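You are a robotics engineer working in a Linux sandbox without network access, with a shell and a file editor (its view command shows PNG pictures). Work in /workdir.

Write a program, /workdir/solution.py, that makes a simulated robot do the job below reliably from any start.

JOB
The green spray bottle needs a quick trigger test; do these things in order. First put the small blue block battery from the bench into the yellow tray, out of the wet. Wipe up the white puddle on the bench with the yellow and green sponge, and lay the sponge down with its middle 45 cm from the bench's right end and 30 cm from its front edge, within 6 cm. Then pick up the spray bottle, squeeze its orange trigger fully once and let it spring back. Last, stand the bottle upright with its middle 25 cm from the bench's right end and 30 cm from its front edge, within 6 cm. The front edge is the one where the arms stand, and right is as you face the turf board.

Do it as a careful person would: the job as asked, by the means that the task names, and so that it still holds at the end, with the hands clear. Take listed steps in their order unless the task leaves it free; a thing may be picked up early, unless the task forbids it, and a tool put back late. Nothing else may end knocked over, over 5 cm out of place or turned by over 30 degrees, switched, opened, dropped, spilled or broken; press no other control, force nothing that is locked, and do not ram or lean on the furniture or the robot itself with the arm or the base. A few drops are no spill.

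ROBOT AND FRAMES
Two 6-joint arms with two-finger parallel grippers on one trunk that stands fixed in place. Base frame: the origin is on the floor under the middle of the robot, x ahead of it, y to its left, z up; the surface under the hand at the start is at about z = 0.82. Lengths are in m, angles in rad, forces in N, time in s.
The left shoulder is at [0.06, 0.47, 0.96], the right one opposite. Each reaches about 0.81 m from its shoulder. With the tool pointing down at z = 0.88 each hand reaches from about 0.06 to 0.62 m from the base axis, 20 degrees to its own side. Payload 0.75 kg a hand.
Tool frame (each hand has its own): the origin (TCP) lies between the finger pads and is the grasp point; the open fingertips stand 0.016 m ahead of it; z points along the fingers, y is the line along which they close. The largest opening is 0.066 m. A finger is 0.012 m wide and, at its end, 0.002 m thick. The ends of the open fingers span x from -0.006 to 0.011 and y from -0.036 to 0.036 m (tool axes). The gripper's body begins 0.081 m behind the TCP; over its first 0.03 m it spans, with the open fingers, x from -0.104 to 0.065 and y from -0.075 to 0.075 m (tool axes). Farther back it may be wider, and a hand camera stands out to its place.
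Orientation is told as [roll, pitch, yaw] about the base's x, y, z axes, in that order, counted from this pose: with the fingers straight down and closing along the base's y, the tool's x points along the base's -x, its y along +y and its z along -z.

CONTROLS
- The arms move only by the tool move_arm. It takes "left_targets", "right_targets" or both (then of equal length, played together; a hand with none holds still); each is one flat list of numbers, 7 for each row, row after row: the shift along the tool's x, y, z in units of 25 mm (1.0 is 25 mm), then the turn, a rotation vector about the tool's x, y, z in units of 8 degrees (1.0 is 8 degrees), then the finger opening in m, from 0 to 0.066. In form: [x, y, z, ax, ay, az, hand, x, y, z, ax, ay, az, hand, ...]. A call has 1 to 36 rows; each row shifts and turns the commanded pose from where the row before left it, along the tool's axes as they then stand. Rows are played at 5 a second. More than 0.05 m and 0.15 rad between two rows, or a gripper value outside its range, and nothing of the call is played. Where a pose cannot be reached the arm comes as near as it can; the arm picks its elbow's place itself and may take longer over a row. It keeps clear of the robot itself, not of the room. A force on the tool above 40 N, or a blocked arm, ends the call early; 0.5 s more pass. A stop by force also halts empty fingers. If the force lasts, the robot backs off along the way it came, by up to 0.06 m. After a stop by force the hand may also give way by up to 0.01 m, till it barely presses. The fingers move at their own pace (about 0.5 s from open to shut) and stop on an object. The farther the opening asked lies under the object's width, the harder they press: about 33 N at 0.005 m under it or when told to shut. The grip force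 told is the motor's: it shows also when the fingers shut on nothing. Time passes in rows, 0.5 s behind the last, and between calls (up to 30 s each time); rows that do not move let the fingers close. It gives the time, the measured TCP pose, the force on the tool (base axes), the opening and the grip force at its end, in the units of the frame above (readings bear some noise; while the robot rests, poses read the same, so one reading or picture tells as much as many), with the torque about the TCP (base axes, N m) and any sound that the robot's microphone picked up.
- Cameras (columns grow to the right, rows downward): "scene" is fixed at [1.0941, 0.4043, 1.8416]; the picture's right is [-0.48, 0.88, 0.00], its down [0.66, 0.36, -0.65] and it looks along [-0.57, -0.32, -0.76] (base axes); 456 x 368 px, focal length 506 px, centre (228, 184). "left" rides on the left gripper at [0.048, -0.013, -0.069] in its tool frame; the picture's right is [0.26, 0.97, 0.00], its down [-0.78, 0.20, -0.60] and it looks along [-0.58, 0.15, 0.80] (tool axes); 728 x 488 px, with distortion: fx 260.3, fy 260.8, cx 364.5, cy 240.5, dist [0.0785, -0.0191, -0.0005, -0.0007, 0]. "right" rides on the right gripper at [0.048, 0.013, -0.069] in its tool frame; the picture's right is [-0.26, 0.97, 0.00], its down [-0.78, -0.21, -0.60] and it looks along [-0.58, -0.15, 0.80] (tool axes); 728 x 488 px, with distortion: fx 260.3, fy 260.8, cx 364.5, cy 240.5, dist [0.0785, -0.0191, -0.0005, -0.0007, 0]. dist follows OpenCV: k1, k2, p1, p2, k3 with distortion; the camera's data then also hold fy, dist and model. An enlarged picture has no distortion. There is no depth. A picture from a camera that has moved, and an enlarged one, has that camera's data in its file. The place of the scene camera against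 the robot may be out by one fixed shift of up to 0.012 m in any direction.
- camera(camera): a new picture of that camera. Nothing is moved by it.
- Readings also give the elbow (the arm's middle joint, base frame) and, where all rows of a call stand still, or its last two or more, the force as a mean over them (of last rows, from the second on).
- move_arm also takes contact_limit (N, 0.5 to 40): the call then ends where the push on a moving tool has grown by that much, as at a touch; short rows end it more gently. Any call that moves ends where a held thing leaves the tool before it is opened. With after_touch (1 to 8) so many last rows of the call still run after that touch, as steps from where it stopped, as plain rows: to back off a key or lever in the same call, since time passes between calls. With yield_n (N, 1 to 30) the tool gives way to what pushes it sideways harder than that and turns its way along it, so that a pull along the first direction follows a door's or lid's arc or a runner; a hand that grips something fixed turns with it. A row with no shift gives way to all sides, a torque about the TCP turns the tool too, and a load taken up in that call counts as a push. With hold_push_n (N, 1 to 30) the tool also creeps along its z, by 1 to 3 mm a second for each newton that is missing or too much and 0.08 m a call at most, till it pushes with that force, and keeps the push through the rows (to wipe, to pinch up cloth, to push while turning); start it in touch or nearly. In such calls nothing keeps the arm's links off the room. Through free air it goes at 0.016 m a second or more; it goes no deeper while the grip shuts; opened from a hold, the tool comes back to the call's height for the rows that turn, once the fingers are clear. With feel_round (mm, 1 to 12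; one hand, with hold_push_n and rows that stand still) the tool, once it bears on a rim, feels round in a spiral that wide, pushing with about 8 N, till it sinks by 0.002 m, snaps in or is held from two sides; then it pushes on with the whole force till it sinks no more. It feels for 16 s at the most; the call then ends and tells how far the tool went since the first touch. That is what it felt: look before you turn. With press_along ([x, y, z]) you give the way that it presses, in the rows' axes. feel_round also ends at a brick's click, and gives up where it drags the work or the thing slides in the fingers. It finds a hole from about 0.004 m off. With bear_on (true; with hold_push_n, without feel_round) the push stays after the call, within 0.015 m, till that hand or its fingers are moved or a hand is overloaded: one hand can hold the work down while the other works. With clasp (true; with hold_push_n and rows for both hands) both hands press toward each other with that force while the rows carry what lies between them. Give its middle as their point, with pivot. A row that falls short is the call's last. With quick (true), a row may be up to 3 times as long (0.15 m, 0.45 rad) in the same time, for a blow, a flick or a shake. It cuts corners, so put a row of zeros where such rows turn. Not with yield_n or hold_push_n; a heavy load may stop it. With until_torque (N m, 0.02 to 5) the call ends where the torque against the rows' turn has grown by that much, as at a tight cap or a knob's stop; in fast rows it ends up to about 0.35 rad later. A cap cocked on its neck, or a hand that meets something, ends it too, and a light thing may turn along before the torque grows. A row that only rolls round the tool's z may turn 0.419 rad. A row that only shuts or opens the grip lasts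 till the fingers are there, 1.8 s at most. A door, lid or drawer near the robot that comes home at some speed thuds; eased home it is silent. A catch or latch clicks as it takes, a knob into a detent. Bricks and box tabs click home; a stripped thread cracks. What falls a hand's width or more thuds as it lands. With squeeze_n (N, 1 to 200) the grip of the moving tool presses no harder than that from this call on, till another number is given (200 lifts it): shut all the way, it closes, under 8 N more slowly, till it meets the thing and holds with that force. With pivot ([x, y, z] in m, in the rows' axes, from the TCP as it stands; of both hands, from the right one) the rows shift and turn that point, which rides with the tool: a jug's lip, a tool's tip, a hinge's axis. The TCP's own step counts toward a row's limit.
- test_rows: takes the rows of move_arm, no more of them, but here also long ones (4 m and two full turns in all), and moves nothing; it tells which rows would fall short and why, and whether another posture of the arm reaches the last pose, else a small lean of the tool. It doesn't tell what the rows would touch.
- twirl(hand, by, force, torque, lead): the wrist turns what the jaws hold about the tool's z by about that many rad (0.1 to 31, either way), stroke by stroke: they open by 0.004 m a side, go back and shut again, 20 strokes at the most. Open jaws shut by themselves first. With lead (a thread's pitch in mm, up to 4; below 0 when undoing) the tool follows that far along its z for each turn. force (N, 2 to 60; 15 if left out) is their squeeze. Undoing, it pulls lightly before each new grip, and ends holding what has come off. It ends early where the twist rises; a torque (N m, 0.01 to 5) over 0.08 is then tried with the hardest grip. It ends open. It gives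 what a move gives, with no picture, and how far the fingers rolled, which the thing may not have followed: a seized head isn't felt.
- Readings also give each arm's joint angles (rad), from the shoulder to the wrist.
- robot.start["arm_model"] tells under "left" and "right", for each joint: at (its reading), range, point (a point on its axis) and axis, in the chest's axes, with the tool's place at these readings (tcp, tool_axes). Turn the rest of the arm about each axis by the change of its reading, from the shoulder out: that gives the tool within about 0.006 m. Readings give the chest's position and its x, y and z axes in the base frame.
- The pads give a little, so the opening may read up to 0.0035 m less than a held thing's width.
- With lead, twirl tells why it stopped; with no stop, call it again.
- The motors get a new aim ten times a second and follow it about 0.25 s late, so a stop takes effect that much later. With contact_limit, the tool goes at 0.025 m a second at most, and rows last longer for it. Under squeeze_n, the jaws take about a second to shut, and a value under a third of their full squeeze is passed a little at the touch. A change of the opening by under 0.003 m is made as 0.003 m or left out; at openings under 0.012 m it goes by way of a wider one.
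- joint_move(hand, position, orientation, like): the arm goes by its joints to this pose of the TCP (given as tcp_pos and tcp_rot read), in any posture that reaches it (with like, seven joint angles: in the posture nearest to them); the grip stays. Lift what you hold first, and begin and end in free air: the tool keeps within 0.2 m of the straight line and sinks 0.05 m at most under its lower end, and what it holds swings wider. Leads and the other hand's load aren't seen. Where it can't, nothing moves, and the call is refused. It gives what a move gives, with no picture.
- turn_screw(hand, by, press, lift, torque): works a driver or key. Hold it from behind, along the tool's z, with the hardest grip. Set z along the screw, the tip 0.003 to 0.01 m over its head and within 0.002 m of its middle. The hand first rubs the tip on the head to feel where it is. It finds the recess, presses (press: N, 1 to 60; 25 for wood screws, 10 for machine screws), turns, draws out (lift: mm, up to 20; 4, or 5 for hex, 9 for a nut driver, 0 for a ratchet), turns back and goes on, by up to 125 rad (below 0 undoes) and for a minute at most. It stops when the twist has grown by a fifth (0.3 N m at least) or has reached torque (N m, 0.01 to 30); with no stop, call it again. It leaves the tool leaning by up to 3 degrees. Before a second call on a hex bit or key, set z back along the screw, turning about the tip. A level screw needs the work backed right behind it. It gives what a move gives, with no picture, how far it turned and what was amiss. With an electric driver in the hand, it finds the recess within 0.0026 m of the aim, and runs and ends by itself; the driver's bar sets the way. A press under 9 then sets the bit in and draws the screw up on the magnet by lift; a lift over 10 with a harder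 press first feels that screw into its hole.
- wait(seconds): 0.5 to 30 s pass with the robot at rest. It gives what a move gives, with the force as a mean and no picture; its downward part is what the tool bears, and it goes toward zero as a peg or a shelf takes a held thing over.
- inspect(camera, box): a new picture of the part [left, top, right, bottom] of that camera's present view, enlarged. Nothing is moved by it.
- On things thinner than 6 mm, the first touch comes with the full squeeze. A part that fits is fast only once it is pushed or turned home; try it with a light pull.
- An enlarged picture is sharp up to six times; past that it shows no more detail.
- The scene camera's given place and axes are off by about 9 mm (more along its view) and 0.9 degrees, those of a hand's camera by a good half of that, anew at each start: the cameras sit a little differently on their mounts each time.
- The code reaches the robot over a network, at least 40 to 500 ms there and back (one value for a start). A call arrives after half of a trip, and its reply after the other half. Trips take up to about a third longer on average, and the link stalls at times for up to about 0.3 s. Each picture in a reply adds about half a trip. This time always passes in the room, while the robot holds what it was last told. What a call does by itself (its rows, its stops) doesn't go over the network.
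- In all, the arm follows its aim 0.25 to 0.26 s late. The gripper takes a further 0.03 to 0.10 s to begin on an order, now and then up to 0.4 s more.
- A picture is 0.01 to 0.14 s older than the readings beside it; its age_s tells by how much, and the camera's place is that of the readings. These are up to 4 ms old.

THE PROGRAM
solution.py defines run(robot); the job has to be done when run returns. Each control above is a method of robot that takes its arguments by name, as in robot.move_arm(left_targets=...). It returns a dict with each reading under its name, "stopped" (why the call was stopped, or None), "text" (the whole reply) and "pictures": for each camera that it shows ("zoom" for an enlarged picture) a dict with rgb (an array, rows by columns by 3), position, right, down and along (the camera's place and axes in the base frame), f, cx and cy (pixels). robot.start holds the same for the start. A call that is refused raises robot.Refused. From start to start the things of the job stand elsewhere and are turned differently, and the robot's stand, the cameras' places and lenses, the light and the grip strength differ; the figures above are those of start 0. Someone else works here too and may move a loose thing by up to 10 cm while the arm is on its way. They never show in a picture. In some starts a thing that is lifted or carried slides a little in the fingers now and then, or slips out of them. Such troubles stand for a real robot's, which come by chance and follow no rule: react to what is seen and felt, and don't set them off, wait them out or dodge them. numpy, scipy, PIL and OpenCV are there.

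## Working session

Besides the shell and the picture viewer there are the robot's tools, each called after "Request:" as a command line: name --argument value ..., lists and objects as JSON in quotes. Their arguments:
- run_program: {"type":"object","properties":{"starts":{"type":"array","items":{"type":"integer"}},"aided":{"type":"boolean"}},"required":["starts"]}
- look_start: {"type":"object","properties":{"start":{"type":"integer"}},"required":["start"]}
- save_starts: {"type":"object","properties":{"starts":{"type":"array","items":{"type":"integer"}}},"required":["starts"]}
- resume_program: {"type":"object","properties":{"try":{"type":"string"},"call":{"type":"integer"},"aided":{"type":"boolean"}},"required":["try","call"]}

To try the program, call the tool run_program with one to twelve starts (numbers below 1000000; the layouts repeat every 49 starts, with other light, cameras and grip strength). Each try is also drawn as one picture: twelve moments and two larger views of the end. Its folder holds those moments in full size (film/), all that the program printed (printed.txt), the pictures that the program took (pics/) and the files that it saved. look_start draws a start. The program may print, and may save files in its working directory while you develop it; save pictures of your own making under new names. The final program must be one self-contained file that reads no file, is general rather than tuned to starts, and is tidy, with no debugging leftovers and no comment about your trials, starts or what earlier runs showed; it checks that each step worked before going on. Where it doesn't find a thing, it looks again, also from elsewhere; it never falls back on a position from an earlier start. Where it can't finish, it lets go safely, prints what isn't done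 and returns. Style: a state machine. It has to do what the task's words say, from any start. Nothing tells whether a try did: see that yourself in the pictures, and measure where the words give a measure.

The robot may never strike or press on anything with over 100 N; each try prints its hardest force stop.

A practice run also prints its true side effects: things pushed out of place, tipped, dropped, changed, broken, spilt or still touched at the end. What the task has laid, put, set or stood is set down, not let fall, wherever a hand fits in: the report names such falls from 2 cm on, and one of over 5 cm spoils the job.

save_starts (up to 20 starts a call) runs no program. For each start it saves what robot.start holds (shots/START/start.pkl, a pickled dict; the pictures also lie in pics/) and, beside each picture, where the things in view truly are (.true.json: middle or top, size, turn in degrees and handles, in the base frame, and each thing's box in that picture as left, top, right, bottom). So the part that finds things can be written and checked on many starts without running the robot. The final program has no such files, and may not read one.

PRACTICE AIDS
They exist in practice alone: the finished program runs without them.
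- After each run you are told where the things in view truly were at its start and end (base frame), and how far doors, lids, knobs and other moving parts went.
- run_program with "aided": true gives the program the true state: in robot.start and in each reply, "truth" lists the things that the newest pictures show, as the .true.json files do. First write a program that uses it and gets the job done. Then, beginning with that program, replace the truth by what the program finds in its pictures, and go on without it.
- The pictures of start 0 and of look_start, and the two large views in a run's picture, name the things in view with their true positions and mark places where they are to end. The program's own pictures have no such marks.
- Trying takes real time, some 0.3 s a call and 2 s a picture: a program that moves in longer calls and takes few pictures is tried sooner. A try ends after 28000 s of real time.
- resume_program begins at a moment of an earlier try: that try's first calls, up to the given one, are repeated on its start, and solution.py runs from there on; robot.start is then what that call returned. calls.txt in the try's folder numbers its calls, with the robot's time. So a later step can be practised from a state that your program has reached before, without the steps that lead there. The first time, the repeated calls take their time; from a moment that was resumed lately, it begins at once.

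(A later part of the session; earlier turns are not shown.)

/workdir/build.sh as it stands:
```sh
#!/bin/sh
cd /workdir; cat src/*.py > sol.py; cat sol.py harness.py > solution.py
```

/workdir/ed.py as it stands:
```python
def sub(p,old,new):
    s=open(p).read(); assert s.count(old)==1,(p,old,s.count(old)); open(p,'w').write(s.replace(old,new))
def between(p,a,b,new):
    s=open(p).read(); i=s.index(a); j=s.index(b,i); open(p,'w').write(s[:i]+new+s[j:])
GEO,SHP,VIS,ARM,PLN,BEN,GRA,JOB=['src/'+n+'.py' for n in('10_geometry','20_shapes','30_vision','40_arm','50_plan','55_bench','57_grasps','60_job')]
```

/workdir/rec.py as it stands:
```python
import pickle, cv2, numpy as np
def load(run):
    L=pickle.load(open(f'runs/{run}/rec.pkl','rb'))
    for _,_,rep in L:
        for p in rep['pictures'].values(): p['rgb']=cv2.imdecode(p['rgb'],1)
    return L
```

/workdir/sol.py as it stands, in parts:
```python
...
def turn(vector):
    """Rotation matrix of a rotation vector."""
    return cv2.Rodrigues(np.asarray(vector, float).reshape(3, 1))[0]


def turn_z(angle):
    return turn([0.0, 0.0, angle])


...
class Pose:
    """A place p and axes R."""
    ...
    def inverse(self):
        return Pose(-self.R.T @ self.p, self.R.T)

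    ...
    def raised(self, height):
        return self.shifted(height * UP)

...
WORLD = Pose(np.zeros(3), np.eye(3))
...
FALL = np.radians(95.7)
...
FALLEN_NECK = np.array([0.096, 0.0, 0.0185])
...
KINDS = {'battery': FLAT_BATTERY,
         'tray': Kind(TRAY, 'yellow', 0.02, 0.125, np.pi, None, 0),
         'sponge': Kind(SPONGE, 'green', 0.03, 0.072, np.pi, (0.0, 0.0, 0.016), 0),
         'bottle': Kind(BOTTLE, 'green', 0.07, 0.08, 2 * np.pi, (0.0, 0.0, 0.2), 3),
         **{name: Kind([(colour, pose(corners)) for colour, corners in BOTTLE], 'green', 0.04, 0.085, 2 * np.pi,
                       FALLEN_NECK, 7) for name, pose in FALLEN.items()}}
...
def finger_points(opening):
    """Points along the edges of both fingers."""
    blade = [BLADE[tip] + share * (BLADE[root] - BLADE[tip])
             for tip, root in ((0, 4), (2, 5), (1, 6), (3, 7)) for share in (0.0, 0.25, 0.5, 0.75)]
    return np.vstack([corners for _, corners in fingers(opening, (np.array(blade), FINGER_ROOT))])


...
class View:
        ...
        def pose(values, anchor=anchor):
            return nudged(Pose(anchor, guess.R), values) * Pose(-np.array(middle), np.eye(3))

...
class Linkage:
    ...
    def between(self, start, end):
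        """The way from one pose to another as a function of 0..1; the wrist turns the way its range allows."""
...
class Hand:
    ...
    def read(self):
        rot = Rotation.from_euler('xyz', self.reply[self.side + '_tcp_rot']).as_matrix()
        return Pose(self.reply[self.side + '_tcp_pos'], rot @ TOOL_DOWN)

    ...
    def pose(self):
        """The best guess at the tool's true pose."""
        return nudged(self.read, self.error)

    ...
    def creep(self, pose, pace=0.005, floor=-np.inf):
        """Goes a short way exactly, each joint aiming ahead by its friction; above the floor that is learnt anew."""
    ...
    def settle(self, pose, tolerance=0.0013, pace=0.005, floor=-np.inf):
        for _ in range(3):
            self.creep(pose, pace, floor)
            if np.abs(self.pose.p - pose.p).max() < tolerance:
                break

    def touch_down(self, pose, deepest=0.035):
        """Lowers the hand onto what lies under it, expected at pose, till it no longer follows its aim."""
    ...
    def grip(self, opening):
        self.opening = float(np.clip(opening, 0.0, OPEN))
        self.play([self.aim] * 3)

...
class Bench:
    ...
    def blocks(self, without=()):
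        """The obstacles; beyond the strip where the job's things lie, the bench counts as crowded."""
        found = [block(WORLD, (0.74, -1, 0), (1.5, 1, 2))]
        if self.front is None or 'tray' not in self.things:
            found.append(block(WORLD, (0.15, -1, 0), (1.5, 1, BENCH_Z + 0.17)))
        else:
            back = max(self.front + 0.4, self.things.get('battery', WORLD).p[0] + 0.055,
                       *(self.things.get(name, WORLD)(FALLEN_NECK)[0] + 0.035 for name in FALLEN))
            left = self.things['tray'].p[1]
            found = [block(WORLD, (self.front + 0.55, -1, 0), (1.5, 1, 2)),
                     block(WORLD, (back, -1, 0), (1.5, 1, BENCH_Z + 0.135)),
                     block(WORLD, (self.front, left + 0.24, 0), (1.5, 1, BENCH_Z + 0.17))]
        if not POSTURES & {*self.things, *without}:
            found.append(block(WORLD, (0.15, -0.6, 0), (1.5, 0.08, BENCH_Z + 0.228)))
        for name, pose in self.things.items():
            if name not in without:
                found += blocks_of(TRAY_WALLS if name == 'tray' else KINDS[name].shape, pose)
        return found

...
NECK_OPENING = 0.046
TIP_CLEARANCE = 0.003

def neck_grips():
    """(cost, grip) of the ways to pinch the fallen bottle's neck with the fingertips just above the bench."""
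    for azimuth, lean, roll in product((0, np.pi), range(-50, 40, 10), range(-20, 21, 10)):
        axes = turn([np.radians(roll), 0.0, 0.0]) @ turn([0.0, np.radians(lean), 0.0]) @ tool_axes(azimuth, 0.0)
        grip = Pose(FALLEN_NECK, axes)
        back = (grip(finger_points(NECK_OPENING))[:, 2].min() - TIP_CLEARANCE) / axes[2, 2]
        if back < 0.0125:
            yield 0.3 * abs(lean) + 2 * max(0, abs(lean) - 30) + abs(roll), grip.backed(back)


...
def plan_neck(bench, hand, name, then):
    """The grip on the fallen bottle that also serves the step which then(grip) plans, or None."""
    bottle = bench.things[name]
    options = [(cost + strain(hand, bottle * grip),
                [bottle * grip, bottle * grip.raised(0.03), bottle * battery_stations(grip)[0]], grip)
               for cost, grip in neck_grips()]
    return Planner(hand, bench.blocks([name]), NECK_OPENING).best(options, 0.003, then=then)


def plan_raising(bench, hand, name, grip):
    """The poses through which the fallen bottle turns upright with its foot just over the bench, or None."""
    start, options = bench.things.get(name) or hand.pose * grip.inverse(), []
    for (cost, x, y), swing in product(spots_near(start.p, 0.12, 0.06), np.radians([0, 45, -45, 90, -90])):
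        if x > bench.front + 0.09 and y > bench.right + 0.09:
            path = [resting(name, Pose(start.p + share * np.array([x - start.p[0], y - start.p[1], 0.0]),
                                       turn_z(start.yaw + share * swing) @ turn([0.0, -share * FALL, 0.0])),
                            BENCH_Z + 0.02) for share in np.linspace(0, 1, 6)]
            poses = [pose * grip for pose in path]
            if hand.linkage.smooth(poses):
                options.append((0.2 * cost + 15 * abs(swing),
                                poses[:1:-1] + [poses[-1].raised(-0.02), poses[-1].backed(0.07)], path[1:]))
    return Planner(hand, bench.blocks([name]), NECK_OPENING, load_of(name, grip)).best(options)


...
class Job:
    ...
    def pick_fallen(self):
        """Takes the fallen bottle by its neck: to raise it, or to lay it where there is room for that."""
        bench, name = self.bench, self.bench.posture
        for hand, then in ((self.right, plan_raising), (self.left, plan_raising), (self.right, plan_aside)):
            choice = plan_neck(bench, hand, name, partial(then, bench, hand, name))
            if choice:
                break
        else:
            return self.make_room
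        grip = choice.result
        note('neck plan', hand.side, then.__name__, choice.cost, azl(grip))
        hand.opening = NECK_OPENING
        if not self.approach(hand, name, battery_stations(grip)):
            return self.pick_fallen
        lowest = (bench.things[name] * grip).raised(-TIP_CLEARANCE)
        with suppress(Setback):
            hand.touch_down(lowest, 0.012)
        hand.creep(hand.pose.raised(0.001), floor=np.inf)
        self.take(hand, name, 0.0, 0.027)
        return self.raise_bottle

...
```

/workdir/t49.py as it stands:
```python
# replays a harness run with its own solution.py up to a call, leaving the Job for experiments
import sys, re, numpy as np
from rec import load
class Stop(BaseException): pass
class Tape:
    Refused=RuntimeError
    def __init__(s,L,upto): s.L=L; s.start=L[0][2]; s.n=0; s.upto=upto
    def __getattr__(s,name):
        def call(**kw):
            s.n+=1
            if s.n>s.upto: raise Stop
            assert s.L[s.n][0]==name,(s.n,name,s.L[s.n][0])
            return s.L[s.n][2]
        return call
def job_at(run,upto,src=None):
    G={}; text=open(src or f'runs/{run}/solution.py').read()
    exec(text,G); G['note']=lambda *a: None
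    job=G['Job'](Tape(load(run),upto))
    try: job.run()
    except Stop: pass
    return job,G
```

View /workdir/runs/057_start353/film.png

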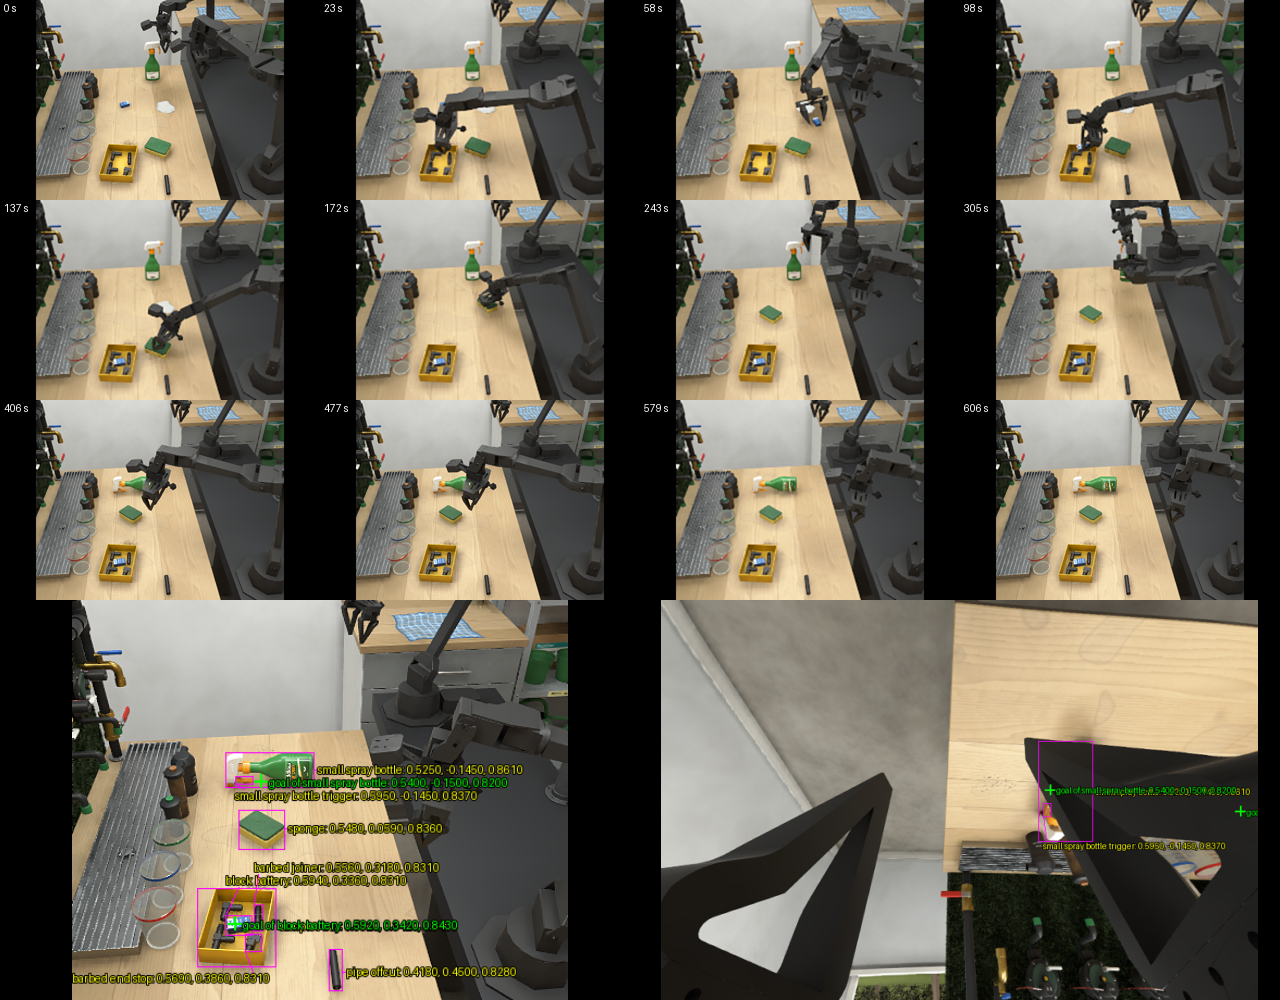

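```bash
cd /workdir && cp solution.py old/dev_057.py && grep -n "bottle\|SETBACK\|survey\|pinch\|holder" runs/057_start353/log.txt | grep -v options | cut -c1-260 | head -50; cat src/20_shapes.py
```

```text
15:survey {'battery': [0.583, -0.032, 20.56], 'tray': [0.594, 0.34, 80.697], 'sponge': [0.441, 0.274, 149.309], 'bottle': [0.427, -0.265, 179.136]} [12.3, 26.2, 26.8, 18.5, 1.4, 1.4] 0.242 -0.402 (726, [0.382, -0.002]) [[0.0016, -1.2, -2.4, 0.3, True], [0.0014
185:bottle plan 125.6 az180 ln20
191:locate bottle [ 0.426 -0.265] moved [-1.3  0.2] -0.561 score 9.9 err [1.1 0.1 3.7] [-1.4 -2.3  0.3]
195:locate bottle [ 0.426 -0.265] moved [ 0.877 -0.43 ] -0.245 score 8.6 err [1.1 0.1 3.6] [-1.3 -2.2  0.3]
202:in hand bottle 0.729 [13.4  0.2 19.1] [-0.964  0.958  0.89 ]
203:SETBACK pick_bottle the bottle has slid down in the fingers
217:survey {'tray': [0.598, 0.34, 80.749], 'sponge': [0.552, 0.056, 134.954], 'bottle': [0.417, -0.265, 179.198]} [24.1, 31.7, 16.1, 0.0, 0.9] 0.242 -0.402 (726, [0.382, -0.002]) [[0.0025, -1.3, -2.5, 0.4, True], [0.0017, 0.2, 1.2, -0.8, True]]
218:bottle plan 145.7 az180 ln20
223:locate bottle [ 0.415 -0.265] moved [-1.7 -0.4] -0.364 score 11.0 err [0.3 0.4 3.7] [-1.2 -2.4  0.4]
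227:locate bottle [ 0.416 -0.265] moved [ 1.2 -0.1] -0.358 score 9.0 err [0.3 0.4 4.1] [-1.3 -2.3  0.4]
232:in hand bottle 0.728 [-0.262 -0.346 -0.009] [ 0.357 -0.024 -0.353]
236:in hand bottle 0.806 [-0.009  0.348  0.061] [-0.097  0.089  0.414]
241:pinch look 0.723 [-13.2  -3.4 -16.3] [ 2.9  1.3 -3.5]
244:pinch look 0.763 [ 2.9 -0.   2.2] [ 0.7 -0.6  2.1]
247:pinch look 0.724 [1.  1.5 1.2] [-0.06  -0.192  0.614]
250:pinch look 0.666 [ 0.585 -0.175  0.78 ] [-0.319  0.014 -0.216]
255:holder pushed [ 0.   0.3 -0.2]
265:in hand bottle 0.776 [-0.337  0.003  0.215] [ 0.  -2.1 -0. ]
267:SETBACK stand_bottle the right arm stopped in row 3 (right hand): the held thing left the tool; the commanded pose is now the measured one
283:survey {'tray': [0.595, 0.343, 80.967], 'sponge': [0.55, 0.058, 135.404]} [23.8, 23.3, 0.7, 2.5, 1.7] 0.242 -0.402 (726, [0.382, -0.002]) [[0.0029, -1.2, -2.2, 0.5, True], [0.0028, 0.4, 1.4, -0.3, True]]
285:survey {'tray': [0.595, 0.342, 80.749], 'sponge': [0.55, 0.058, 135.143]} [23.8, 23.3, 0.7, 2.5, 1.7] 0.242 -0.402 (726, [0.382, -0.002]) [[0.0018, -1.1, -2.2, 0.4, True], [0.0028, 0.4, 1.4, -0.5, True]]
298:survey {'tray': [0.597, 0.34, 80.324], 'sponge': [0.55, 0.056, 134.871]} [49.3, 46.9, 0.7, 3.6, 2.5] 0.242 -0.402 (726, [0.382, -0.002]) [[-0.0008, -0.9, -2.3, 0.3, True], [0.0023, 0.1, 1.2, -1.0, True]]
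299:SETBACK survey not everything has been found
312:survey {'tray': [0.595, 0.342, 80.813], 'sponge': [0.55, 0.058, 135.437]} [23.6, 23.2, 0.0, 2.8, 0.0] 0.242 -0.402 (726, [0.382, -0.002]) [[-0.0014, -0.9, -2.5, 0.5, True], [0.0028, 0.4, 1.4, -0.5, True]]
314:survey {'tray': [0.596, 0.341, 80.656], 'sponge': [0.549, 0.057, 135.252]} [23.6, 23.2, 0.0, 2.8, 0.0] 0.242 -0.402 (726, [0.382, -0.002]) [[-0.0021, -0.9, -2.4, 0.4, True], [0.0025, 0.4, 1.3, -0.7, True]]
327:survey {'tray': [0.597, 0.34, 80.342], 'sponge': [0.55, 0.055, 134.868]} [49.0, 46.8, 0.0, 2.8, 2.3] 0.242 -0.402 (726, [0.382, -0.002]) [[-0.0025, -0.8, -2.4, 0.3, True], [0.0023, 0.1, 1.2, -1.1, True]]
328:SETBACK survey not everything has been found
341:survey {'tray': [0.595, 0.342, 80.919], 'sponge': [0.55, 0.058, 135.357]} [23.5, 23.3, 0.0, 2.7, 0.0] 0.242 -0.402 (726, [0.382, -0.002]) [[-0.0028, -0.8, -2.5, 0.4, True], [0.0028, 0.4, 1.4, -0.4, True]]
343:survey {'tray': [0.596, 0.341, 80.776], 'sponge': [0.549, 0.057, 135.175]} [23.5, 23.3, 0.0, 2.7, 0.0] 0.242 -0.402 (726, [0.382, -0.002]) [[-0.0032, -0.8, -2.5, 0.3, True], [0.0027, 0.4, 1.4, -0.6, True]]
356:survey {'tray': [0.597, 0.34, 80.421], 'sponge': [0.55, 0.055, 134.872]} [48.9, 47.0, 0.0, 3.7, 2.7] 0.242 -0.402 (726, [0.382, -0.002]) [[-0.0034, -0.8, -2.6, 0.3, True], [0.0024, 0.1, 1.2, -0.9, True]]
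357:SETBACK survey not everything has been found
370:survey {'tray': [0.595, 0.342, 80.931], 'sponge': [0.549, 0.058, 135.518]} [23.6, 23.2, 0.0, 2.6, 0.0] 0.242 -0.402 (726, [0.382, -0.002]) [[-0.0036, -0.8, -2.6, 0.6, True], [0.0029, 0.5, 1.5, -0.4, True]]
372:survey {'tray': [0.595, 0.341, 80.775], 'sponge': [0.549, 0.057, 135.317]} [23.6, 23.2, 0.0, 2.6, 0.0] 0.242 -0.402 (726, [0.382, -0.002]) [[-0.0039, -0.7, -2.6, 0.5, True], [0.0028, 0.5, 1.4, -0.5, True]]
385:survey {'tray': [0.597, 0.34, 80.408], 'sponge': [0.55, 0.055, 134.937]} [48.9, 46.9, 0.0, 3.7, 2.7] 0.242 -0.402 (726, [0.382, -0.002]) [[-0.0038, -0.7, -2.6, 0.4, True], [0.0024, 0.1, 1.2, -1.0, True]]
386:SETBACK survey not everything has been found
399:survey {'tray': [0.595, 0.342, 80.875], 'sponge': [0.549, 0.057, 135.528]} [23.6, 23.1, 0.9, 2.6, 0.0] 0.242 -0.402 (726, [0.382, -0.002]) [[-0.004, -0.7, -2.5, 0.6, True], [0.003, 0.4, 1.5, -0.5, True]]
401:survey {'tray': [0.595, 0.341, 80.747], 'sponge': [0.549, 0.057, 135.359]} [23.6, 23.1, 0.9, 2.6, 0.0] 0.242 -0.402 (726, [0.382, -0.002]) [[-0.0043, -0.7, -2.5, 0.5, True], [0.0028, 0.4, 1.4, -0.6, True]]
414:survey {'tray': [0.597, 0.34, 80.388], 'sponge': [0.549, 0.055, 134.939]} [49.0, 46.5, 0.9, 3.7, 2.5] 0.242 -0.402 (726, [0.382, -0.002]) [[-0.0038, -0.7, -2.5, 0.4, True], [0.0025, 0.1, 1.2, -1.0, True]]
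415:SETBACK survey not everything has been found
428:survey {'tray': [0.595, 0.342, 80.882], 'sponge': [0.549, 0.058, 135.371]} [23.5, 23.1, 0.0, 2.5, 0.0] 0.242 -0.402 (726, [0.382, -0.002]) [[-0.0041, -0.7, -2.6, 0.5, True], [0.0031, 0.4, 1.5, -0.4, True]]
430:survey {'tray': [0.595, 0.341, 80.736], 'sponge': [0.549, 0.057, 135.168]} [23.5, 23.1, 0.0, 2.5, 0.0] 0.242 -0.402 (726, [0.382, -0.002]) [[-0.0044, -0.7, -2.5, 0.4, True], [0.003, 0.4, 1.4, -0.6, True]]
443:survey {'tray': [0.597, 0.34, 80.423], 'sponge': [0.549, 0.055, 134.848]} [48.9, 46.8, 0.0, 3.5, 2.1] 0.242 -0.402 (726, [0.382, -0.002]) [[-0.004, -0.7, -2.5, 0.4, True], [0.0025, 0.1, 1.2, -0.9, True]]
444:SETBACK survey not everything has been found
457:survey {'tray': [0.594, 0.342, 80.95], 'sponge': [0.549, 0.058, 135.507]} [23.7, 23.6, 0.0, 2.6, 1.8] 0.242 -0.402 (726, [0.382, -0.002]) [[-0.0043, -0.7, -2.6, 0.6, True], [0.0031, 0.5, 1.5, -0.3, True]]
459:survey {'tray': [0.595, 0.342, 80.84], 'sponge': [0.549, 0.057, 135.346]} [23.7, 23.6, 0.0, 2.6, 1.8] 0.242 -0.402 (726, [0.382, -0.002]) [[-0.0046, -0.7, -2.6, 0.5, True], [0.003, 0.4, 1.4, -0.5, True]]
472:survey {'tray': [0.597, 0.34, 80.434], 'sponge': [0.55, 0.055, 134.915]} [49.0, 47.3, 0.0, 3.7, 2.2] 0.242 -0.402 (726, [0.382, -0.002]) [[-0.0042, -0.7, -2.6, 0.4, True], [0.0025, 0.1, 1.2, -0.9, True]]
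473:SETBACK survey not everything has been found
486:survey {'tray': [0.595, 0.342, 80.857], 'sponge': [0.549, 0.058, 135.425]} [23.2, 23.1, 0.0, 2.3, 0.0] 0.242 -0.402 (726, [0.382, -0.002]) [[-0.0045, -0.7, -2.7, 0.5, True], [0.003, 0.4, 1.5, -0.4, True]]
488:survey {'tray': [0.595, 0.341, 80.73], 'sponge': [0.549, 0.057, 135.263]} [23.2, 23.1, 0.0, 2.3, 0.0] 0.242 -0.402 (726, [0.382, -0.002]) [[-0.0048, -0.7, -2.6, 0.4, True], [0.0029, 0.4, 1.4, -0.6, True]]
501:survey {'tray': [0.597, 0.34, 80.353], 'sponge': [0.55, 0.055, 134.851]} [48.7, 46.4, 0.0, 3.4, 2.2] 0.242 -0.402 (726, [0.382, -0.002]) [[-0.0045, -0.7, -2.6, 0.3, True], [0.0025, 0.1, 1.2, -1.0, True]]


# ---------------------------------------------------------------- shapes
# A shape is a list of convex parts (colour, corners). Its origin is on the bench under its middle.

CELL = box((-0.0223, 0.0223), (-0.013, 0.013), (-0.0085, 0.0085))
BATTERY = [('print', CELL + 0.0085 * UP)]
TRAY = [('yellow', box((-0.075, 0.075), (-0.06, 0.06), (0.0, 0.04)))]
SPONGE = [('yellow', rounded(0.0945, 0.064, 0.0085, (0.002, 0.025))),
          ('green', rounded(0.0945, 0.064, 0.0085, (0.026, 0.0315)))]
# The bottle's x runs from its neck toward the nozzle.
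BOTTLE = [('green', np.vstack([oval(0.0816, 0.051, (0.003, 0.079), 2.6), oval(0.072, 0.0475, (0.091,), 2.4),
                               oval(0.0256, 0.0256, (0.138,))])),
          ('green', oval(0.027, 0.027, (0.135, 0.162))),
          ('orange', oval(0.033, 0.033, (0.162, 0.181))),
          ('orange', oval(0.0217, 0.0217, (0.181, 0.1945))),
          ('orange', slab([(0.0395, 0.202), (0.0317, 0.200), (0.0424, 0.1735), (0.0472, 0.1735)], 0.0128)),
          ('orange', slab([(0.0472, 0.1735), (0.0424, 0.1735), (0.0396, 0.1555), (0.0438, 0.1555)], 0.0128)),
          ('white', slab([(0.044, 0.225), (-0.0233, 0.2215), (-0.030, 0.217), (-0.035, 0.205), (-0.018, 0.192),
                          (0.012, 0.1945), (0.044, 0.204)], 0.023)),
          ('white', slab([(-0.035, 0.205), (-0.040, 0.186), (-0.034, 0.1805), (-0.018, 0.192)], 0.023)),
          ('orange', box((0.045, 0.058), (-0.0075, 0.0075), (0.207, 0.222)))]

# Fallen over, it rests on its shoulder and its head, which then points along x.
FALL = np.radians(95.7)
FALLEN = {f'bottle on its {side} side': Pose([-0.055, 0.0, 0.0333], turn([0.0, FALL, 0.0]) @ turn_z(angle))
          for side, angle in (('right', -np.pi / 2), ('left', np.pi / 2))}
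FALLEN_NECK = np.array([0.096, 0.0, 0.0185])
POSTURES = {'bottle', *FALLEN}

# The colour to look for, the height and the size of that colour's patch, the turn after which the thing looks
# the same, the point by which it is held, and the score below which it may have been mistaken for another thing.
Kind = namedtuple('Kind', 'shape colour height size period handle doubtful')
FLAT_BATTERY = Kind(BATTERY, 'blue', 0.012, 0.03, np.pi, (0.0, 0.0, 0.0085), 0)
# The battery's entry is replaced for as long as it lies askew.
KINDS = {'battery': FLAT_BATTERY,
         'tray': Kind(TRAY, 'yellow', 0.02, 0.125, np.pi, None, 0),
         'sponge': Kind(SPONGE, 'green', 0.03, 0.072, np.pi, (0.0, 0.0, 0.016), 0),
         'bottle': Kind(BOTTLE, 'green', 0.07, 0.08, 2 * np.pi, (0.0, 0.0, 0.2), 3),
         **{name: Kind([(colour, pose(corners)) for colour, corners in BOTTLE], 'green', 0.04, 0.085, 2 * np.pi,
                       FALLEN_NECK, 7) for name, pose in FALLEN.items()}}


def askew_battery(middle):
    """The Kind and the pose on the bench of a battery whose middle is at a pose, however that is turned."""
    upmost = max(*middle.R.T, *-middle.R.T, key=lambda axis: axis[2])
    level = upmost[2] > 0.965
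    if level:
        middle = Pose(middle.p, turn(cross(upmost, UP)) @ middle.R)
    across = min(middle.R.T[1:], key=lambda axis: abs(axis[2]))
    pose = Pose.on_bench(*middle.p[:2], np.arctan2(-across[0], across[1]))
    corners = (pose.inverse() * middle)(CELL)
    lowest = corners[:, 2].min()
    # A close fit comes out a little high; what is that near to the bench lies on it.
    corners -= (lowest if lowest < 0.011 else 0.004) * UP
    return FLAT_BATTERY._replace(shape=[('label', corners)], period=np.pi if level else 2 * np.pi,
                                 handle=corners.mean(axis=0)), pose


# A finger, in the tool's frame, with its pad at y = 0.
BLADE = np.vstack([box((-0.0025, 0.0074), (0.0001, 0.0019), (0.0176,)), box((-0.0211, 0.0217), (0.0052,), (-0.035,)),
                   box((-0.02, 0.0181), (0.0249,), (-0.035,))])
FINGER_ROOT = np.vstack([BLADE[4:], box((-0.028, 0.028), (0.006, 0.027), (-0.046, -0.058)),
                         box((-0.02, 0.02), (0.008, 0.027), (-0.078,))])


def fingers(opening, parts=(BLADE, FINGER_ROOT)):
    """The two fingers as a shape in the tool's frame."""
    return [('dark', (part + [0, opening / 2, 0]) * [1, side, 1]) for side in (1, -1) for part in parts]


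FINGERTIP = np.array([0.0074, 0.0, 0.0176])
GRIPPER_BODY = np.vstack([lattice((-0.033, 0.033), (-0.075, 0.075), (-0.1, -0.078), 0.023),
                          lattice((-0.11, -0.05), (-0.025, 0.025), (-0.14, -0.085), 0.028),
                          lattice((0.045, 0.068), (-0.03, 0.03), (-0.095, -0.068), 0.028)])


def finger_points(opening):
    """Points along the edges of both fingers."""
    blade = [BLADE[tip] + share * (BLADE[root] - BLADE[tip])
             for tip, root in ((0, 4), (2, 5), (1, 6), (3, 7)) for share in (0.0, 0.25, 0.5, 0.75)]
    return np.vstack([corners for _, corners in fingers(opening, (np.array(blade), FINGER_ROOT))])
```

```bash
cd /workdir && sed -n 228,270p runs/057_start353/log.txt | cut -c1-230; grep -l "neck plan" runs/*/log.txt | wc -l; grep -l "neck plan" runs/*/log.txt | tr '\n' ' '; echo; grep -c "" runs/*/printed.txt | wc -l; grep -l "not everything" runs/0[3-5]*/printed.txt | tr '\n' ' '
```

```text
  #154 261.9 r 10  [0.4134, -0.2656, 1.0206] F [2.2, 1.6, 6.5] w 0.066 0.1 
  #155 263.4 r 3  [0.4141, -0.2657, 1.0193] F [3.0, 4.6, 9.5] w 0.024 33.0 
  #156 265.2 r 6  [0.4127, -0.2654, 1.0365] F [0.2, 1.9, -14.3] w 0.024 32.8 
  #157 camera {'camera': 'right'}
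in hand bottle 0.728 [-0.262 -0.346 -0.009] [ 0.357 -0.024 -0.353]
  #158 273.2 r 36  [0.3627, -0.1885, 1.039] F [-13.8, -8.8, -11.8] w 0.024 33.0 
  #159 276.8 r 15  [0.3421, -0.1525, 1.0342] F [-16.7, -15.6, -14.5] w 0.024 33.1 
  #160 camera {'camera': 'right'}
in hand bottle 0.806 [-0.009  0.348  0.061] [-0.097  0.089  0.414]
  #161 279.2 r 7  [0.3428, -0.1508, 1.0914] F [-5.3, -4.4, -7.1] w 0.024 32.7 
  #162 282.2 l 0 {'hand': 'left', 'position': [0.3580351904982831, -0.005912353950833962, 1.0528983362341051], 'like': [0.332, -0.567, 0.0, 1.923, 1.0764693551770244, -0.9530344404490589, -0.7630352146109829], 'orientation': [1.43
  #163 283.4 l 3  [0.3583, -0.0059, 1.0358] F [-2.6, 3.8, 3.6] w 0.066 0.0 
  #164 camera {'camera': 'left'}
pinch look 0.723 [-13.2  -3.4 -16.3] [ 2.9  1.3 -3.5]
  #165 285.9 l 9  [0.3494, -0.0683, 1.0225] F [-10.8, 14.0, 1.3] w 0.066 0.0 
  #166 camera {'camera': 'left'}
pinch look 0.763 [ 2.9 -0.   2.2] [ 0.7 -0.6  2.1]
  #167 287.9 l 6  [0.3505, -0.1002, 1.0335] F [-11.5, 15.8, 0.3] w 0.066 0.0 
  #168 camera {'camera': 'left'}
pinch look 0.724 [1.  1.5 1.2] [-0.06  -0.192  0.614]
  #169 289.4 l 4  [0.3493, -0.1178, 1.035] F [-10.7, 16.7, 0.8] w 0.066 0.1 
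  #170 camera {'camera': 'left'}
pinch look 0.666 [ 0.585 -0.175  0.78 ] [-0.319  0.014 -0.216]
  #171 290.7 l 3  [0.3506, -0.1196, 1.0384] F [-11.6, 14.4, 2.0] w 0.066 0.1 
  #172 291.9 l 3  [0.3499, -0.1197, 1.0389] F [-6.3, 8.6, 2.7] w 0.066 0.1 
  #173 293.1 l 3  [0.3481, -0.118, 1.0297] F [0.9, -2.1, 4.5] w 0.066 0.1 
  #174 295.0 l 7  [0.3497, -0.1476, 1.0317] F [-11.0, 17.9, -0.1] w 0.066 0.0 
holder pushed [ 0.   0.3 -0.2]
  #175 296.4 l 4  [0.3503, -0.1485, 1.0444] F [-0.3, 1.6, -7.6] w 0.066 0.2 
  #176 297.7 l 4  [0.3475, -0.1459, 1.0342] F [2.4, -4.6, 4.4] w 0.066 0.0 
  #177 299.1 l 4  [0.3493, -0.1478, 1.0369] F [-10.0, 16.3, 2.3] w 0.066 0.1 
  #178 300.6 l 3  [0.3456, -0.15, 1.0354] F [-8.7, 14.1, 0.5] w 0.044 32.6 ['heard: click']
  #179 302.8 l 3  [0.347, -0.1497, 1.0353] F [2.0, -1.1, 0.8] w 0.066 0.1 
  #180 305.0 l 8  [0.348, -0.0999, 1.0459] F [11.7, -18.3, -3.0] w 0.066 0.1 
  #181 306.4 l 4  [0.3521, -0.0138, 1.023] F [12.5, -13.5, -4.6] w 0.066 0.0 
  #182 309.3 l 0 {'hand': 'left', 'position': [0.2701659307054908, 0.3996689259877288, 1.1182907831715572], 'like': [0.773, 0.372, 0.0, 1.819, 0.005805949446265748, 1.5833466956277238, -0.011133452595997169], 'orientation': [0.003
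  #183 camera {'camera': 'right'}
in hand bottle 0.776 [-0.337  0.003  0.215] [ 0.  -2.1 -0. ]
  #184 311.2 r 7  [0.3428, -0.1491, 1.0718] F [5.3, 3.2, 4.3] w 0.0 24.0 ['stopped in row 3 (right hand): the held thing left the tool; the commanded pose is now the measured one']
SETBACK stand_bottle the right arm stopped in row 3 (right hand): the held thing left the tool; the commanded pose is now the measured one
  #185 312.0 l 0 {'hand': 'left', 'position': [0.2701659307054908, 0.3996689259877288, 1.1182907831715572], 'like': [0.326, -0.564, 0.0, 1.918, 0.005805949446265748, 1.5833466956277238, -0.011133452595997169], 'orientation': [0.00
  #186 313.6 r 3  [0.3428, -0.1491, 1.0717] F [5.1, 3.4, 3.8] w 0.066 0.2 
  #187 319.2 r 25  [0.2714, -0.399, 1.1166] F [8.4, 3.5, 5.6] w 0.066 0.0 
21
runs/027_start1/log.txt runs/028_start11/log.txt runs/028_start2/log.txt runs/028_start5/log.txt runs/028_start6/log.txt runs/028_start7/log.txt runs/028_start8/log.txt runs/029_start11/log.txt runs/029_start12/log.txt runs/029_start13/log.txt runs/029_start14/log.txt runs/029_start15/log.txt runs/029_start5/log.txt runs/029_start6/log.txt runs/029_start8/log.txt runs/030_start11/log.txt runs/030_start16/log.txt runs/030_start17/log.txt runs/030_start18/log.txt runs/030_start5/log.txt runs/030_start8/log.txt 
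266
runs/057_start353/printed.txt 
```

```bash
cd /workdir && sed -n 1,490p src/30_vision.py | grep -n "^def \|^class " ; sed -n '/^def search_bench/,/^def fit_tumbled/p' src/30_vision.py
```

```text
8:def ramp(value, zero, one):
12:class View:
127:def fill(image, pixels, value):
131:def sample(image, pixels, nearest=False):
137:def patches(mask, least):
144:def outline_points(view, shape, relative):
170:def match_edges(view, shape, relative, reach):
192:def misses(view, relative, points, normals, targets):
196:def improve(matches, values, spread, widths):
222:def fit_edges(view, shape, place, spread, reaches=(20, 14, 10, 6, 4, 4)):
237:def overlap(view, shape, relative):
255:def slide(view, shape, poses, anchor, radius):
288:def search_bench(view, shape, spot, radius, yaws):
303:def sight(view, name, guesses, tilt):
321:def sightings(view, name, tilt):
336:def strength(group):
340:def agreeing(found, period):
349:def credible(found):
357:def adjust(views, groups, tilt):
391:def fit_free(view, shape, guess, middle, radius):
406:def blue_middle(views, spot):
419:def face_votes(view):
426:def face_score(view, votes, middles, turns):
442:def fit_tumbled(views, spot):
463:def colour_at(views, colour, points, things):
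479:def level_grid(x, y, step, z=BENCH_Z):
484:def wood_begins(wood, weight, places):
def search_bench(view, shape, spot, radius, yaws):
    """The two poses on the bench near a spot at which a shape best covers its colours."""
    level = BENCH_Z + 0.7 * max(corners[:, 2].max() for _, corners in shape)
    chosen = []
    for _, pose, pixel in slide(view, shape, [Pose.on_bench(spot[0], spot[1], yaw) for yaw in yaws],
                                np.array([spot[0], spot[1], level]), radius):
        if len(chosen) < 2 and all(abs(wrap(pose.yaw - other.yaw)) > 0.6 for other in chosen):
            chosen.append(Pose.on_bench(*view.on_level(pixel, level)[:2], pose.yaw))
    return chosen


# The pose of a thing on the bench in one view, and what that tells about the height and tilt of the hand.
Sighting = namedtuple('Sighting', 'view pose correction edges score')


def sight(view, name, guesses, tilt):
    """The best fit of a thing on the bench near one of the guesses, or None; tilt is the doubt in the hand's."""
    shape, best = KINDS[name].shape, None
    for pose in guesses:
        def place(values, pose=pose):
            return (nudged(view.tool, np.r_[0, 0, values[3:], 0]) * view.mount).inverse() * pose.moved(values)

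        fit = fit_edges(view, shape, place, [0.02, 0.02, 0.3, 0.005, tilt, tilt])
        agree, shown = overlap(view, shape, place(fit.values))
        score = fit.share ** 2 * agree * np.sqrt(shown * len(fit.edges[0]))
        # The bottle's white head shows no outline against the white wall.
        least = 0.4 if name == 'bottle' and agree > 0.85 else 0.55
        if (fit.share > least and agree > 0.55 and shown > 0.25 and len(fit.edges[0]) > 10
                and abs(fit.values[3]) < 0.02 and (best is None or score > best.score)):
            best = Sighting(view, pose.moved(fit.values), np.r_[0, 0, fit.values[3:], 0], fit.edges, score)
    return best


def sightings(view, name, tilt):
    """Every place in a view at which a patch of a thing's colour fits that thing, the best first."""
    kind, found = KINDS[name], []
    mask = cv2.morphologyEx((view.colour[kind.colour] > 0.5).astype(np.uint8) & view.seen, cv2.MORPH_CLOSE,
                            np.ones((5, 5), np.uint8))
    _, _, stats, middles = cv2.connectedComponentsWithStats(mask)
    for area, middle in zip(stats[1:, cv2.CC_STAT_AREA], middles[1:]):
        spot = view.on_level(middle, BENCH_Z + kind.height)
        size = np.sqrt(area) * view.camera.inverse()(spot)[2] / view.focal[0]
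        if area > 12 and 0.35 < size / kind.size < 2.2 and 0.12 < spot[0] < 0.8 and -0.6 < spot[1] < 0.65:
            guesses = search_bench(view, kind.shape, spot, 0.7 * kind.size, np.arange(0, kind.period, np.pi / 12))
            found.append(sight(view, name, guesses, tilt))
    return sorted(filter(None, found), key=lambda sighting: -sighting.score)


def strength(group):
    return sum(sighting.score for sighting in group)


def agreeing(found, period):
    """The strongest group of sightings that show a thing at one place and turn, the best first."""
    found = sorted(found, key=lambda sighting: -sighting.score)
    groups = [[lead] + [other for other in found if other.view is not lead.view
                        and np.linalg.norm(other.pose.p - lead.pose.p) < 0.06
                        and abs(wrap(other.pose.yaw - lead.pose.yaw, period)) < 0.35] for lead in found]
    return max(groups, key=strength, default=[])


def credible(found):
    """Of each thing's sightings, the group that can be believed; the bottle has one posture only."""
    groups = {name: agreeing(found[name], KINDS[name].period) for name in found}
    surplus = {name: strength(group) - KINDS[name].doubtful for name, group in groups.items()}
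    unlikely = sorted(POSTURES, key=surplus.get)[:-1]
    return {name: group for name, group in groups.items() if surplus[name] > 0 and name not in unlikely}


def adjust(views, groups, tilt):
    """Fits the errors of both hands and the poses of the things to all sightings at once.

    views holds each hand's views and groups each thing's sightings. The views are corrected;
    the result is each hand's error and each thing's pose.
    """
    spread, matches = [], []

    def unknowns(*spreads):
        spread.extend(spreads)
        return list(range(len(spread) - len(spreads), len(spread)))

    of_hand = {hand: unknowns(0.004, 0.004, 0.006, tilt, tilt, tilt) for hand in views}
    of_view = {view: of_hand[hand] + unknowns(0.002, 0.002, 0.003, 0.012, 0.012, 0.012)
               for hand in views for view in views[hand]}
    of_thing = {name: unknowns(0.05, 0.05, 0.3) for name in groups}
    for name, group in groups.items():
        lead = group[0].pose
        for view, pose, _, edges, _ in group:
            twin = lead.moved([0, 0, pose.yaw - lead.yaw - wrap(pose.yaw - lead.yaw, KINDS[name].period)])

            def place(values, view=view, twin=twin):
                return (nudged(view.tool, values[:6] + values[6:12]) * view.mount).inverse() * twin.moved(values[12:])

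            matches.append((view, edges, of_view[view] + of_thing[name], place))
    values = np.zeros(len(spread))
    for width in (40, 15, 6, 3, 2) if matches else ():
        values = improve(matches, values, np.array(spread), [width] * 2)
    for view, which in of_view.items():
        view.tool = nudged(view.tool, values[which[:6]] + values[which[6:]])
    return ({hand: values[which] for hand, which in of_hand.items()},
            {name: groups[name][0].pose.moved(values[which]) for name, which in of_thing.items()})


def fit_free(view, shape, guess, middle, radius):
    """Fits a shape in all six ways near a guess, turning it about its point middle: the pose and the edges' share."""
    anchors, fits = [guess(middle)], []
    depth = view.camera.inverse()(anchors[0])[2]
    for _, _, pixel in slide(view, shape, [guess], anchors[0], radius):
        anchors.append(view.camera(np.append((pixel - view.centre) / view.focal, 1) * depth))
    for anchor in anchors:
        def pose(values, anchor=anchor):
            return nudged(Pose(anchor, guess.R), values) * Pose(-np.array(middle), np.eye(3))

        fit = fit_edges(view, shape, lambda values: view.camera.inverse() * pose(values), [0.008] * 3 + [0.06] * 3)
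        fits.append((pose(fit.values), fit.share))
    return max(fits, key=lambda fit: fit[1])


def blue_middle(views, spot):
    """The point near a spot at which the sight lines to a blue patch cross, or None."""
    offs, eyes = [], []
    for view in views:
        near = view.cover([('blue', box(*[(-0.05, 0.05)] * 3))], view.camera.inverse() * WORLD.shifted(spot))
        blue = (view.colour['blue'] > 0.4).astype(np.uint8) & view.seen & near
        for patch in patches(cv2.dilate(blue, np.ones((15, 15), np.uint8)), 600)[:1]:
            ray = view.on_level(np.argwhere(patch).mean(axis=0)[::-1], BENCH_Z) - view.camera.p
            offs.append(np.eye(3) - np.outer(ray, ray) / (ray @ ray))
            eyes.append(offs[-1] @ view.camera.p)
    return np.linalg.solve(sum(offs), sum(eyes)) if len(offs) > 1 else None


def face_votes(view):
    """For each pixel, how well it would fit the battery's upper faces, and its sides, which mirror what is near."""
    upper = 2 * np.maximum(view.colour['blue'], 0.8 * np.minimum(view.colour['white'], view.colour['case'])) - 1
    side = np.maximum(upper, 1.3 * view.colour['case'] - 1)
    return cv2.GaussianBlur((np.dstack([upper, side]) * view.seen[..., None]).astype(np.float32), (0, 0), 1.5)


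def face_score(view, votes, middles, turns):
    """For each pose of the battery, the votes that its visible faces cover."""
    half, total = CELL.max(axis=0), 0.0
    spread = np.array(list(product(np.linspace(-0.85, 0.85, 7), repeat=2)))
    for k in range(3):
        normals = turns[..., k] * np.sign(((view.camera.p - middles) * turns[..., k]).sum(axis=1, keepdims=True))
        centres = middles + half[k] * normals
        points = centres[:, None] + spread @ np.delete(turns * half, k, axis=2).transpose(0, 2, 1)
        upper, side = sample(votes, view.project(points)).mean(axis=1).T
        sight_line = view.camera.p - centres
        area = np.maximum((sight_line * normals).sum(axis=1), 0) / np.linalg.norm(sight_line, axis=1) ** 3
        upward = ramp(normals[:, 2], 0.3, 0.6) if k else 0.0
        total += area * 4 * np.delete(half, k).prod() * (side + upward * (upper - side))
    return total


def fit_tumbled(views, spot):
```

```bash
cd /workdir && grep -n "FALL\b\|FALLEN_NECK\|neck_grips" src/*.py && cat dev_resume.py && python3 - <<'EOF'
from ed import *
between(SHP,"# Fallen over, it rests","POSTURES =",'''# Fallen over, it rests on its body and its head, which then points along x: its tilt, its roll and its foot's height.
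FALLEN = {name: Pose([-0.055, 0.0, height], turn([0.0, np.radians(tilt), 0.0]) @ turn_z(np.radians(roll)))
          for name, tilt, roll, height in (('bottle on its right side', 95.7, -90, 0.0333),
                                           ('bottle on its left side', 95.7, 90, 0.0333),
                                           ('bottle on its nozzle', 85.2, 0, 0.0405),
                                           ('bottle on its back', 90.0, 180, 0.0408))}
NECK = np.array([0.0, 0.0, 0.1515])
''')
sub(SHP,"FALLEN_NECK, 7)","pose(NECK), 7)")
sub(BEN,"*(self.things.get(name, WORLD)(FALLEN_NECK)[0] + 0.035 for name in FALLEN))","*(self.things.get(name, WORLD)(KINDS[name].handle)[0] + 0.035 for name in FALLEN))")
sub(GRA,'''def neck_grips():
    """(cost, grip) of the ways to pinch the fallen bottle's neck with the fingertips just above the bench."""''','''def neck_grips(name):
    """(cost, grip) of the ways to pinch the fallen bottle's neck with the fingertips clear of the bench."""''')
sub(GRA,"grip = Pose(FALLEN_NECK, axes)","grip = Pose(KINDS[name].handle, axes)")
sub(GRA,"back = (grip(finger_points(NECK_OPENING))[:, 2].min() - TIP_CLEARANCE) / axes[2, 2]","back = max(-0.003, (grip(finger_points(NECK_OPENING))[:, 2].min() - TIP_CLEARANCE) / axes[2, 2])")
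sub(GRA,"in neck_grips()]","in neck_grips(name)]")
sub(GRA,'''    start, options = bench.things.get(name) or hand.pose * grip.inverse(), []
''','''    start, options = bench.things.get(name) or hand.pose * grip.inverse(), []
    tilt = np.arccos(FALLEN[name].R[2, 2])
''')
sub(GRA,"-share * FALL,","-share * tilt,")
sub(JOB,'''        lowest = (bench.things[name] * grip).raised(-TIP_CLEARANCE)
        with suppress(Setback):
            hand.touch_down(lowest, 0.012)
        hand.creep(hand.pose.raised(0.001), floor=np.inf)
''','''        if grip.p[2] > 0.035:
            hand.settle(bench.things[name] * grip, 0.002)
        else:
            with suppress(Setback):
                hand.touch_down((bench.things[name] * grip).raised(-TIP_CLEARANCE), 0.012)
            hand.creep(hand.pose.raised(0.001), floor=np.inf)
''')
EOF
./build.sh; python3 - <<'EOF'
from sol import *
import importlib.util
G={}; exec(open('old/solution_054.py').read(),G)
print([round(1000*(g.inverse()(G['FALLEN_NECK']))[2],1) for c,g in G['neck_grips']()][:45])
for n in FALLEN:
    print(n, np.round(KINDS[n].handle,4), [round(1000*c[:,2].min(),1) for _,c in KINDS[n].shape], len(list(neck_grips(n))), np.round([min(g.p[2] for c,g in neck_grips(n)),max(g.p[2] for c,g in neck_grips(n))],4))
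EOF
```

```text
src/20_shapes.py:25:FALL = np.radians(95.7)
src/20_shapes.py:26:FALLEN = {f'bottle on its {side} side': Pose([-0.055, 0.0, 0.0333], turn([0.0, FALL, 0.0]) @ turn_z(angle))
src/20_shapes.py:28:FALLEN_NECK = np.array([0.096, 0.0, 0.0185])
src/20_shapes.py:41:                       FALLEN_NECK, 7) for name, pose in FALLEN.items()}}
src/55_bench.py:51:                       *(self.things.get(name, WORLD)(FALLEN_NECK)[0] + 0.035 for name in FALLEN))
src/57_grasps.py:87:def neck_grips():
src/57_grasps.py:91:        grip = Pose(FALLEN_NECK, axes)
src/57_grasps.py:273:               for cost, grip in neck_grips()]
src/57_grasps.py:283:                                       turn_z(start.yaw + share * swing) @ turn([0.0, -share * FALL, 0.0])),

# ======== practice: going on from a moment of an earlier try
class Job(Job):
    def rise(self):
        self.battery_upset = self.robot.start['time'] > 1
        return super().rise()
_run2 = run
def run(robot):
    if 'left' not in robot.start.get('pictures', {}):
        robot.start['pictures'] = {s: robot.camera(camera=s)['pictures'][s] for s in ('left', 'right', 'scene')}
    _run2(robot)
[np.float64(8.8), np.float64(2.3), np.float64(8.8), np.float64(9.0), np.float64(3.6), np.float64(9.0), np.float64(8.8), np.float64(4.0), np.float64(8.8), np.float64(12.4), np.float64(8.2), np.float64(3.8), np.float64(8.2), np.float64(12.4), np.float64(11.4), np.float64(7.4), np.float64(3.2), np.float64(7.4), np.float64(11.4), np.float64(10.2), np.float64(6.3), np.float64(2.1), np.float64(6.3), np.float64(10.2), np.float64(10.5), np.float64(6.5), np.float64(2.3), np.float64(6.5), np.float64(10.5), np.float64(10.6), np.float64(6.4), np.float64(2.0), np.float64(6.4), np.float64(10.6), np.float64(10.5), np.float64(5.9), np.float64(1.1),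 np.float64(5.9), np.float64(10.5), np.float64(9.0), np.float64(2.9), np.float64(-3.5), np.float64(2.9), np.float64(9.0), np.float64(10.0)]
bottle on its right side [0.0958 0.     0.0183] [np.float64(0.1), np.float64(3.8), np.float64(-1.1), np.float64(3.2), np.float64(6.9), np.float64(9.7), np.float64(-0.5), np.float64(1.5), np.float64(3.8)] 78 [0.0163 0.029 ]
bottle on its left side [0.0958 0.     0.0183] [np.float64(0.1), np.float64(3.8), np.float64(-1.1), np.float64(3.2), np.float64(6.9), np.float64(9.7), np.float64(-0.5), np.float64(1.5), np.float64(3.8)] 78 [0.0163 0.029 ]
bottle on its nozzle [0.096  0.     0.0532] [np.float64(0.1), np.float64(38.3), np.float64(37.6), np.float64(44.8), np.float64(8.0), np.float64(8.0), np.float64(13.7), np.float64(74.5), np.float64(0.0)] 90 [0.0502 0.0514]
bottle on its back [0.0965 0.     0.0408] [np.float64(0.0), np.float64(27.3), np.float64(24.3), np.float64(30.0), np.float64(72.5), np.float64(80.4), np.float64(5.8), np.float64(0.8), np.float64(85.8)] 90 [0.0378 0.039 ]
```

```bash
cd /workdir && cat > t61.py <<'EOF'
import sys, os, glob, time, numpy as np
from multiprocessing import Pool
from t49 import Tape, Stop
from rec import load
def one(a):
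    run,n=a
    G={}; exec(open('sol.py').read(),G); G['note']=lambda *a: None; G['azl']=lambda g:''; G['print']=lambda *a: None
    out=[]; cred=G['credible']
    def hook(found):
        r=cred(found)
        out.append(([round(float(G['strength'](G['agreeing'](found[k],6.283))),1) for k in ['bottle',*G['FALLEN']]],[(k,np.round([*r[k][0].pose.p[:2],np.degrees(r[k][0].pose.yaw)],3).tolist()) for k in r if k in G['POSTURES']]))
        if len(out)>=n: raise Stop
        return r
    G['credible']=hook
    job=G['Job'](Tape(load(run),10**6))
    try: job.run()
    except (Stop,AssertionError): pass
    return run,out
if __name__=='__main__':
    print(one(('057_start353',3)))
    runs=sorted(os.path.basename(os.path.dirname(p)) for p in glob.glob('runs/0[4-5]*/rec.pkl'))
    print(len(runs)); t=time.time()
    with Pool(2) as p:
        for run,o in p.imap(one,[(r,1) for r in runs[::-1][:70]]):
            if o and (max(o[0][0][3:])>5 or not o[0][1] or o[0][1][0][0]!='bottle'): print(run,o,flush=True)
    print(time.time()-t)
EOF
timeout 570 python3 t61.py
```

```text
('057_start353', [([18.5, 1.4, 1.4, 2.3, 2.3], [('bottle', [0.427, -0.263, 179.148])]), ([16.1, 0.0, 0.9, 0.0, 0.0], [('bottle', [0.419, -0.262, 179.535])]), ([0.7, 2.5, 1.7, 24.0, 12.7], [('bottle on its nozzle', [0.466, -0.152, -0.135])])])
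52
96.44061875343323
```

```bash
cd /workdir && ls dev_*.py; sed -n '/def azl/,$p' runs/030_start5/solution.py | tail -n +2 | head -50
```

```text
dev_drop.py
dev_resume.py
dev_topple.py

# ======== practice for the fallen bottle: the hand pushes it over first
class Job(Job):
    toppled = False
    def review(self):
        if self.toppled:
            return self.finish if STAND in self.done or self.bench.off_goal('bottle') < GOAL_LIMIT else self.choose
        return self.topple
    def topple(self):
        b, hand = self.bench, self.right
        rng = np.random.default_rng(int(1e4 * abs(self.robot.start['left_tcp_pos'][0]) + 1e4 * abs(self.robot.start['right_tcp_pos'][1])))
        self.done |= {STOW, WIPE, LAY, SQUEEZE}; b.dry = True
        self.pick_bottle()
        spot = np.array([b.front + rng.uniform(.1, .26), b.right + rng.uniform(.18, .3)]); want = rng.uniform(-np.pi, np.pi)
        place = plan_placing(b, hand, 'bottle', self.held.grip, spots_near(spot, .03, .03), lambda yaw: 60 * abs(wrap(yaw - want, np.pi))).result
        self.go(hand, (place * self.held.grip).raised(0.025))
        hand.touch_down(place * self.held.grip); hand.grip(OPEN); self.held = None
        hand.creep(hand.pose.raised(.008))
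        way = place.R[:, 1] * rng.choice([1, -1])
        if hand.linkage.slack(hand.pose.shifted(.09 * way)) < 0 or (place.p + .12 * way)[0] < b.front: way = -way
        note('TOPPLE', place.p, np.degrees(place.yaw), way)
        hand.move(hand.pose.shifted(.09 * way), pace=.015); hand.move(hand.pose.raised(.07))
        self.toppled = True
        return self.survey
```

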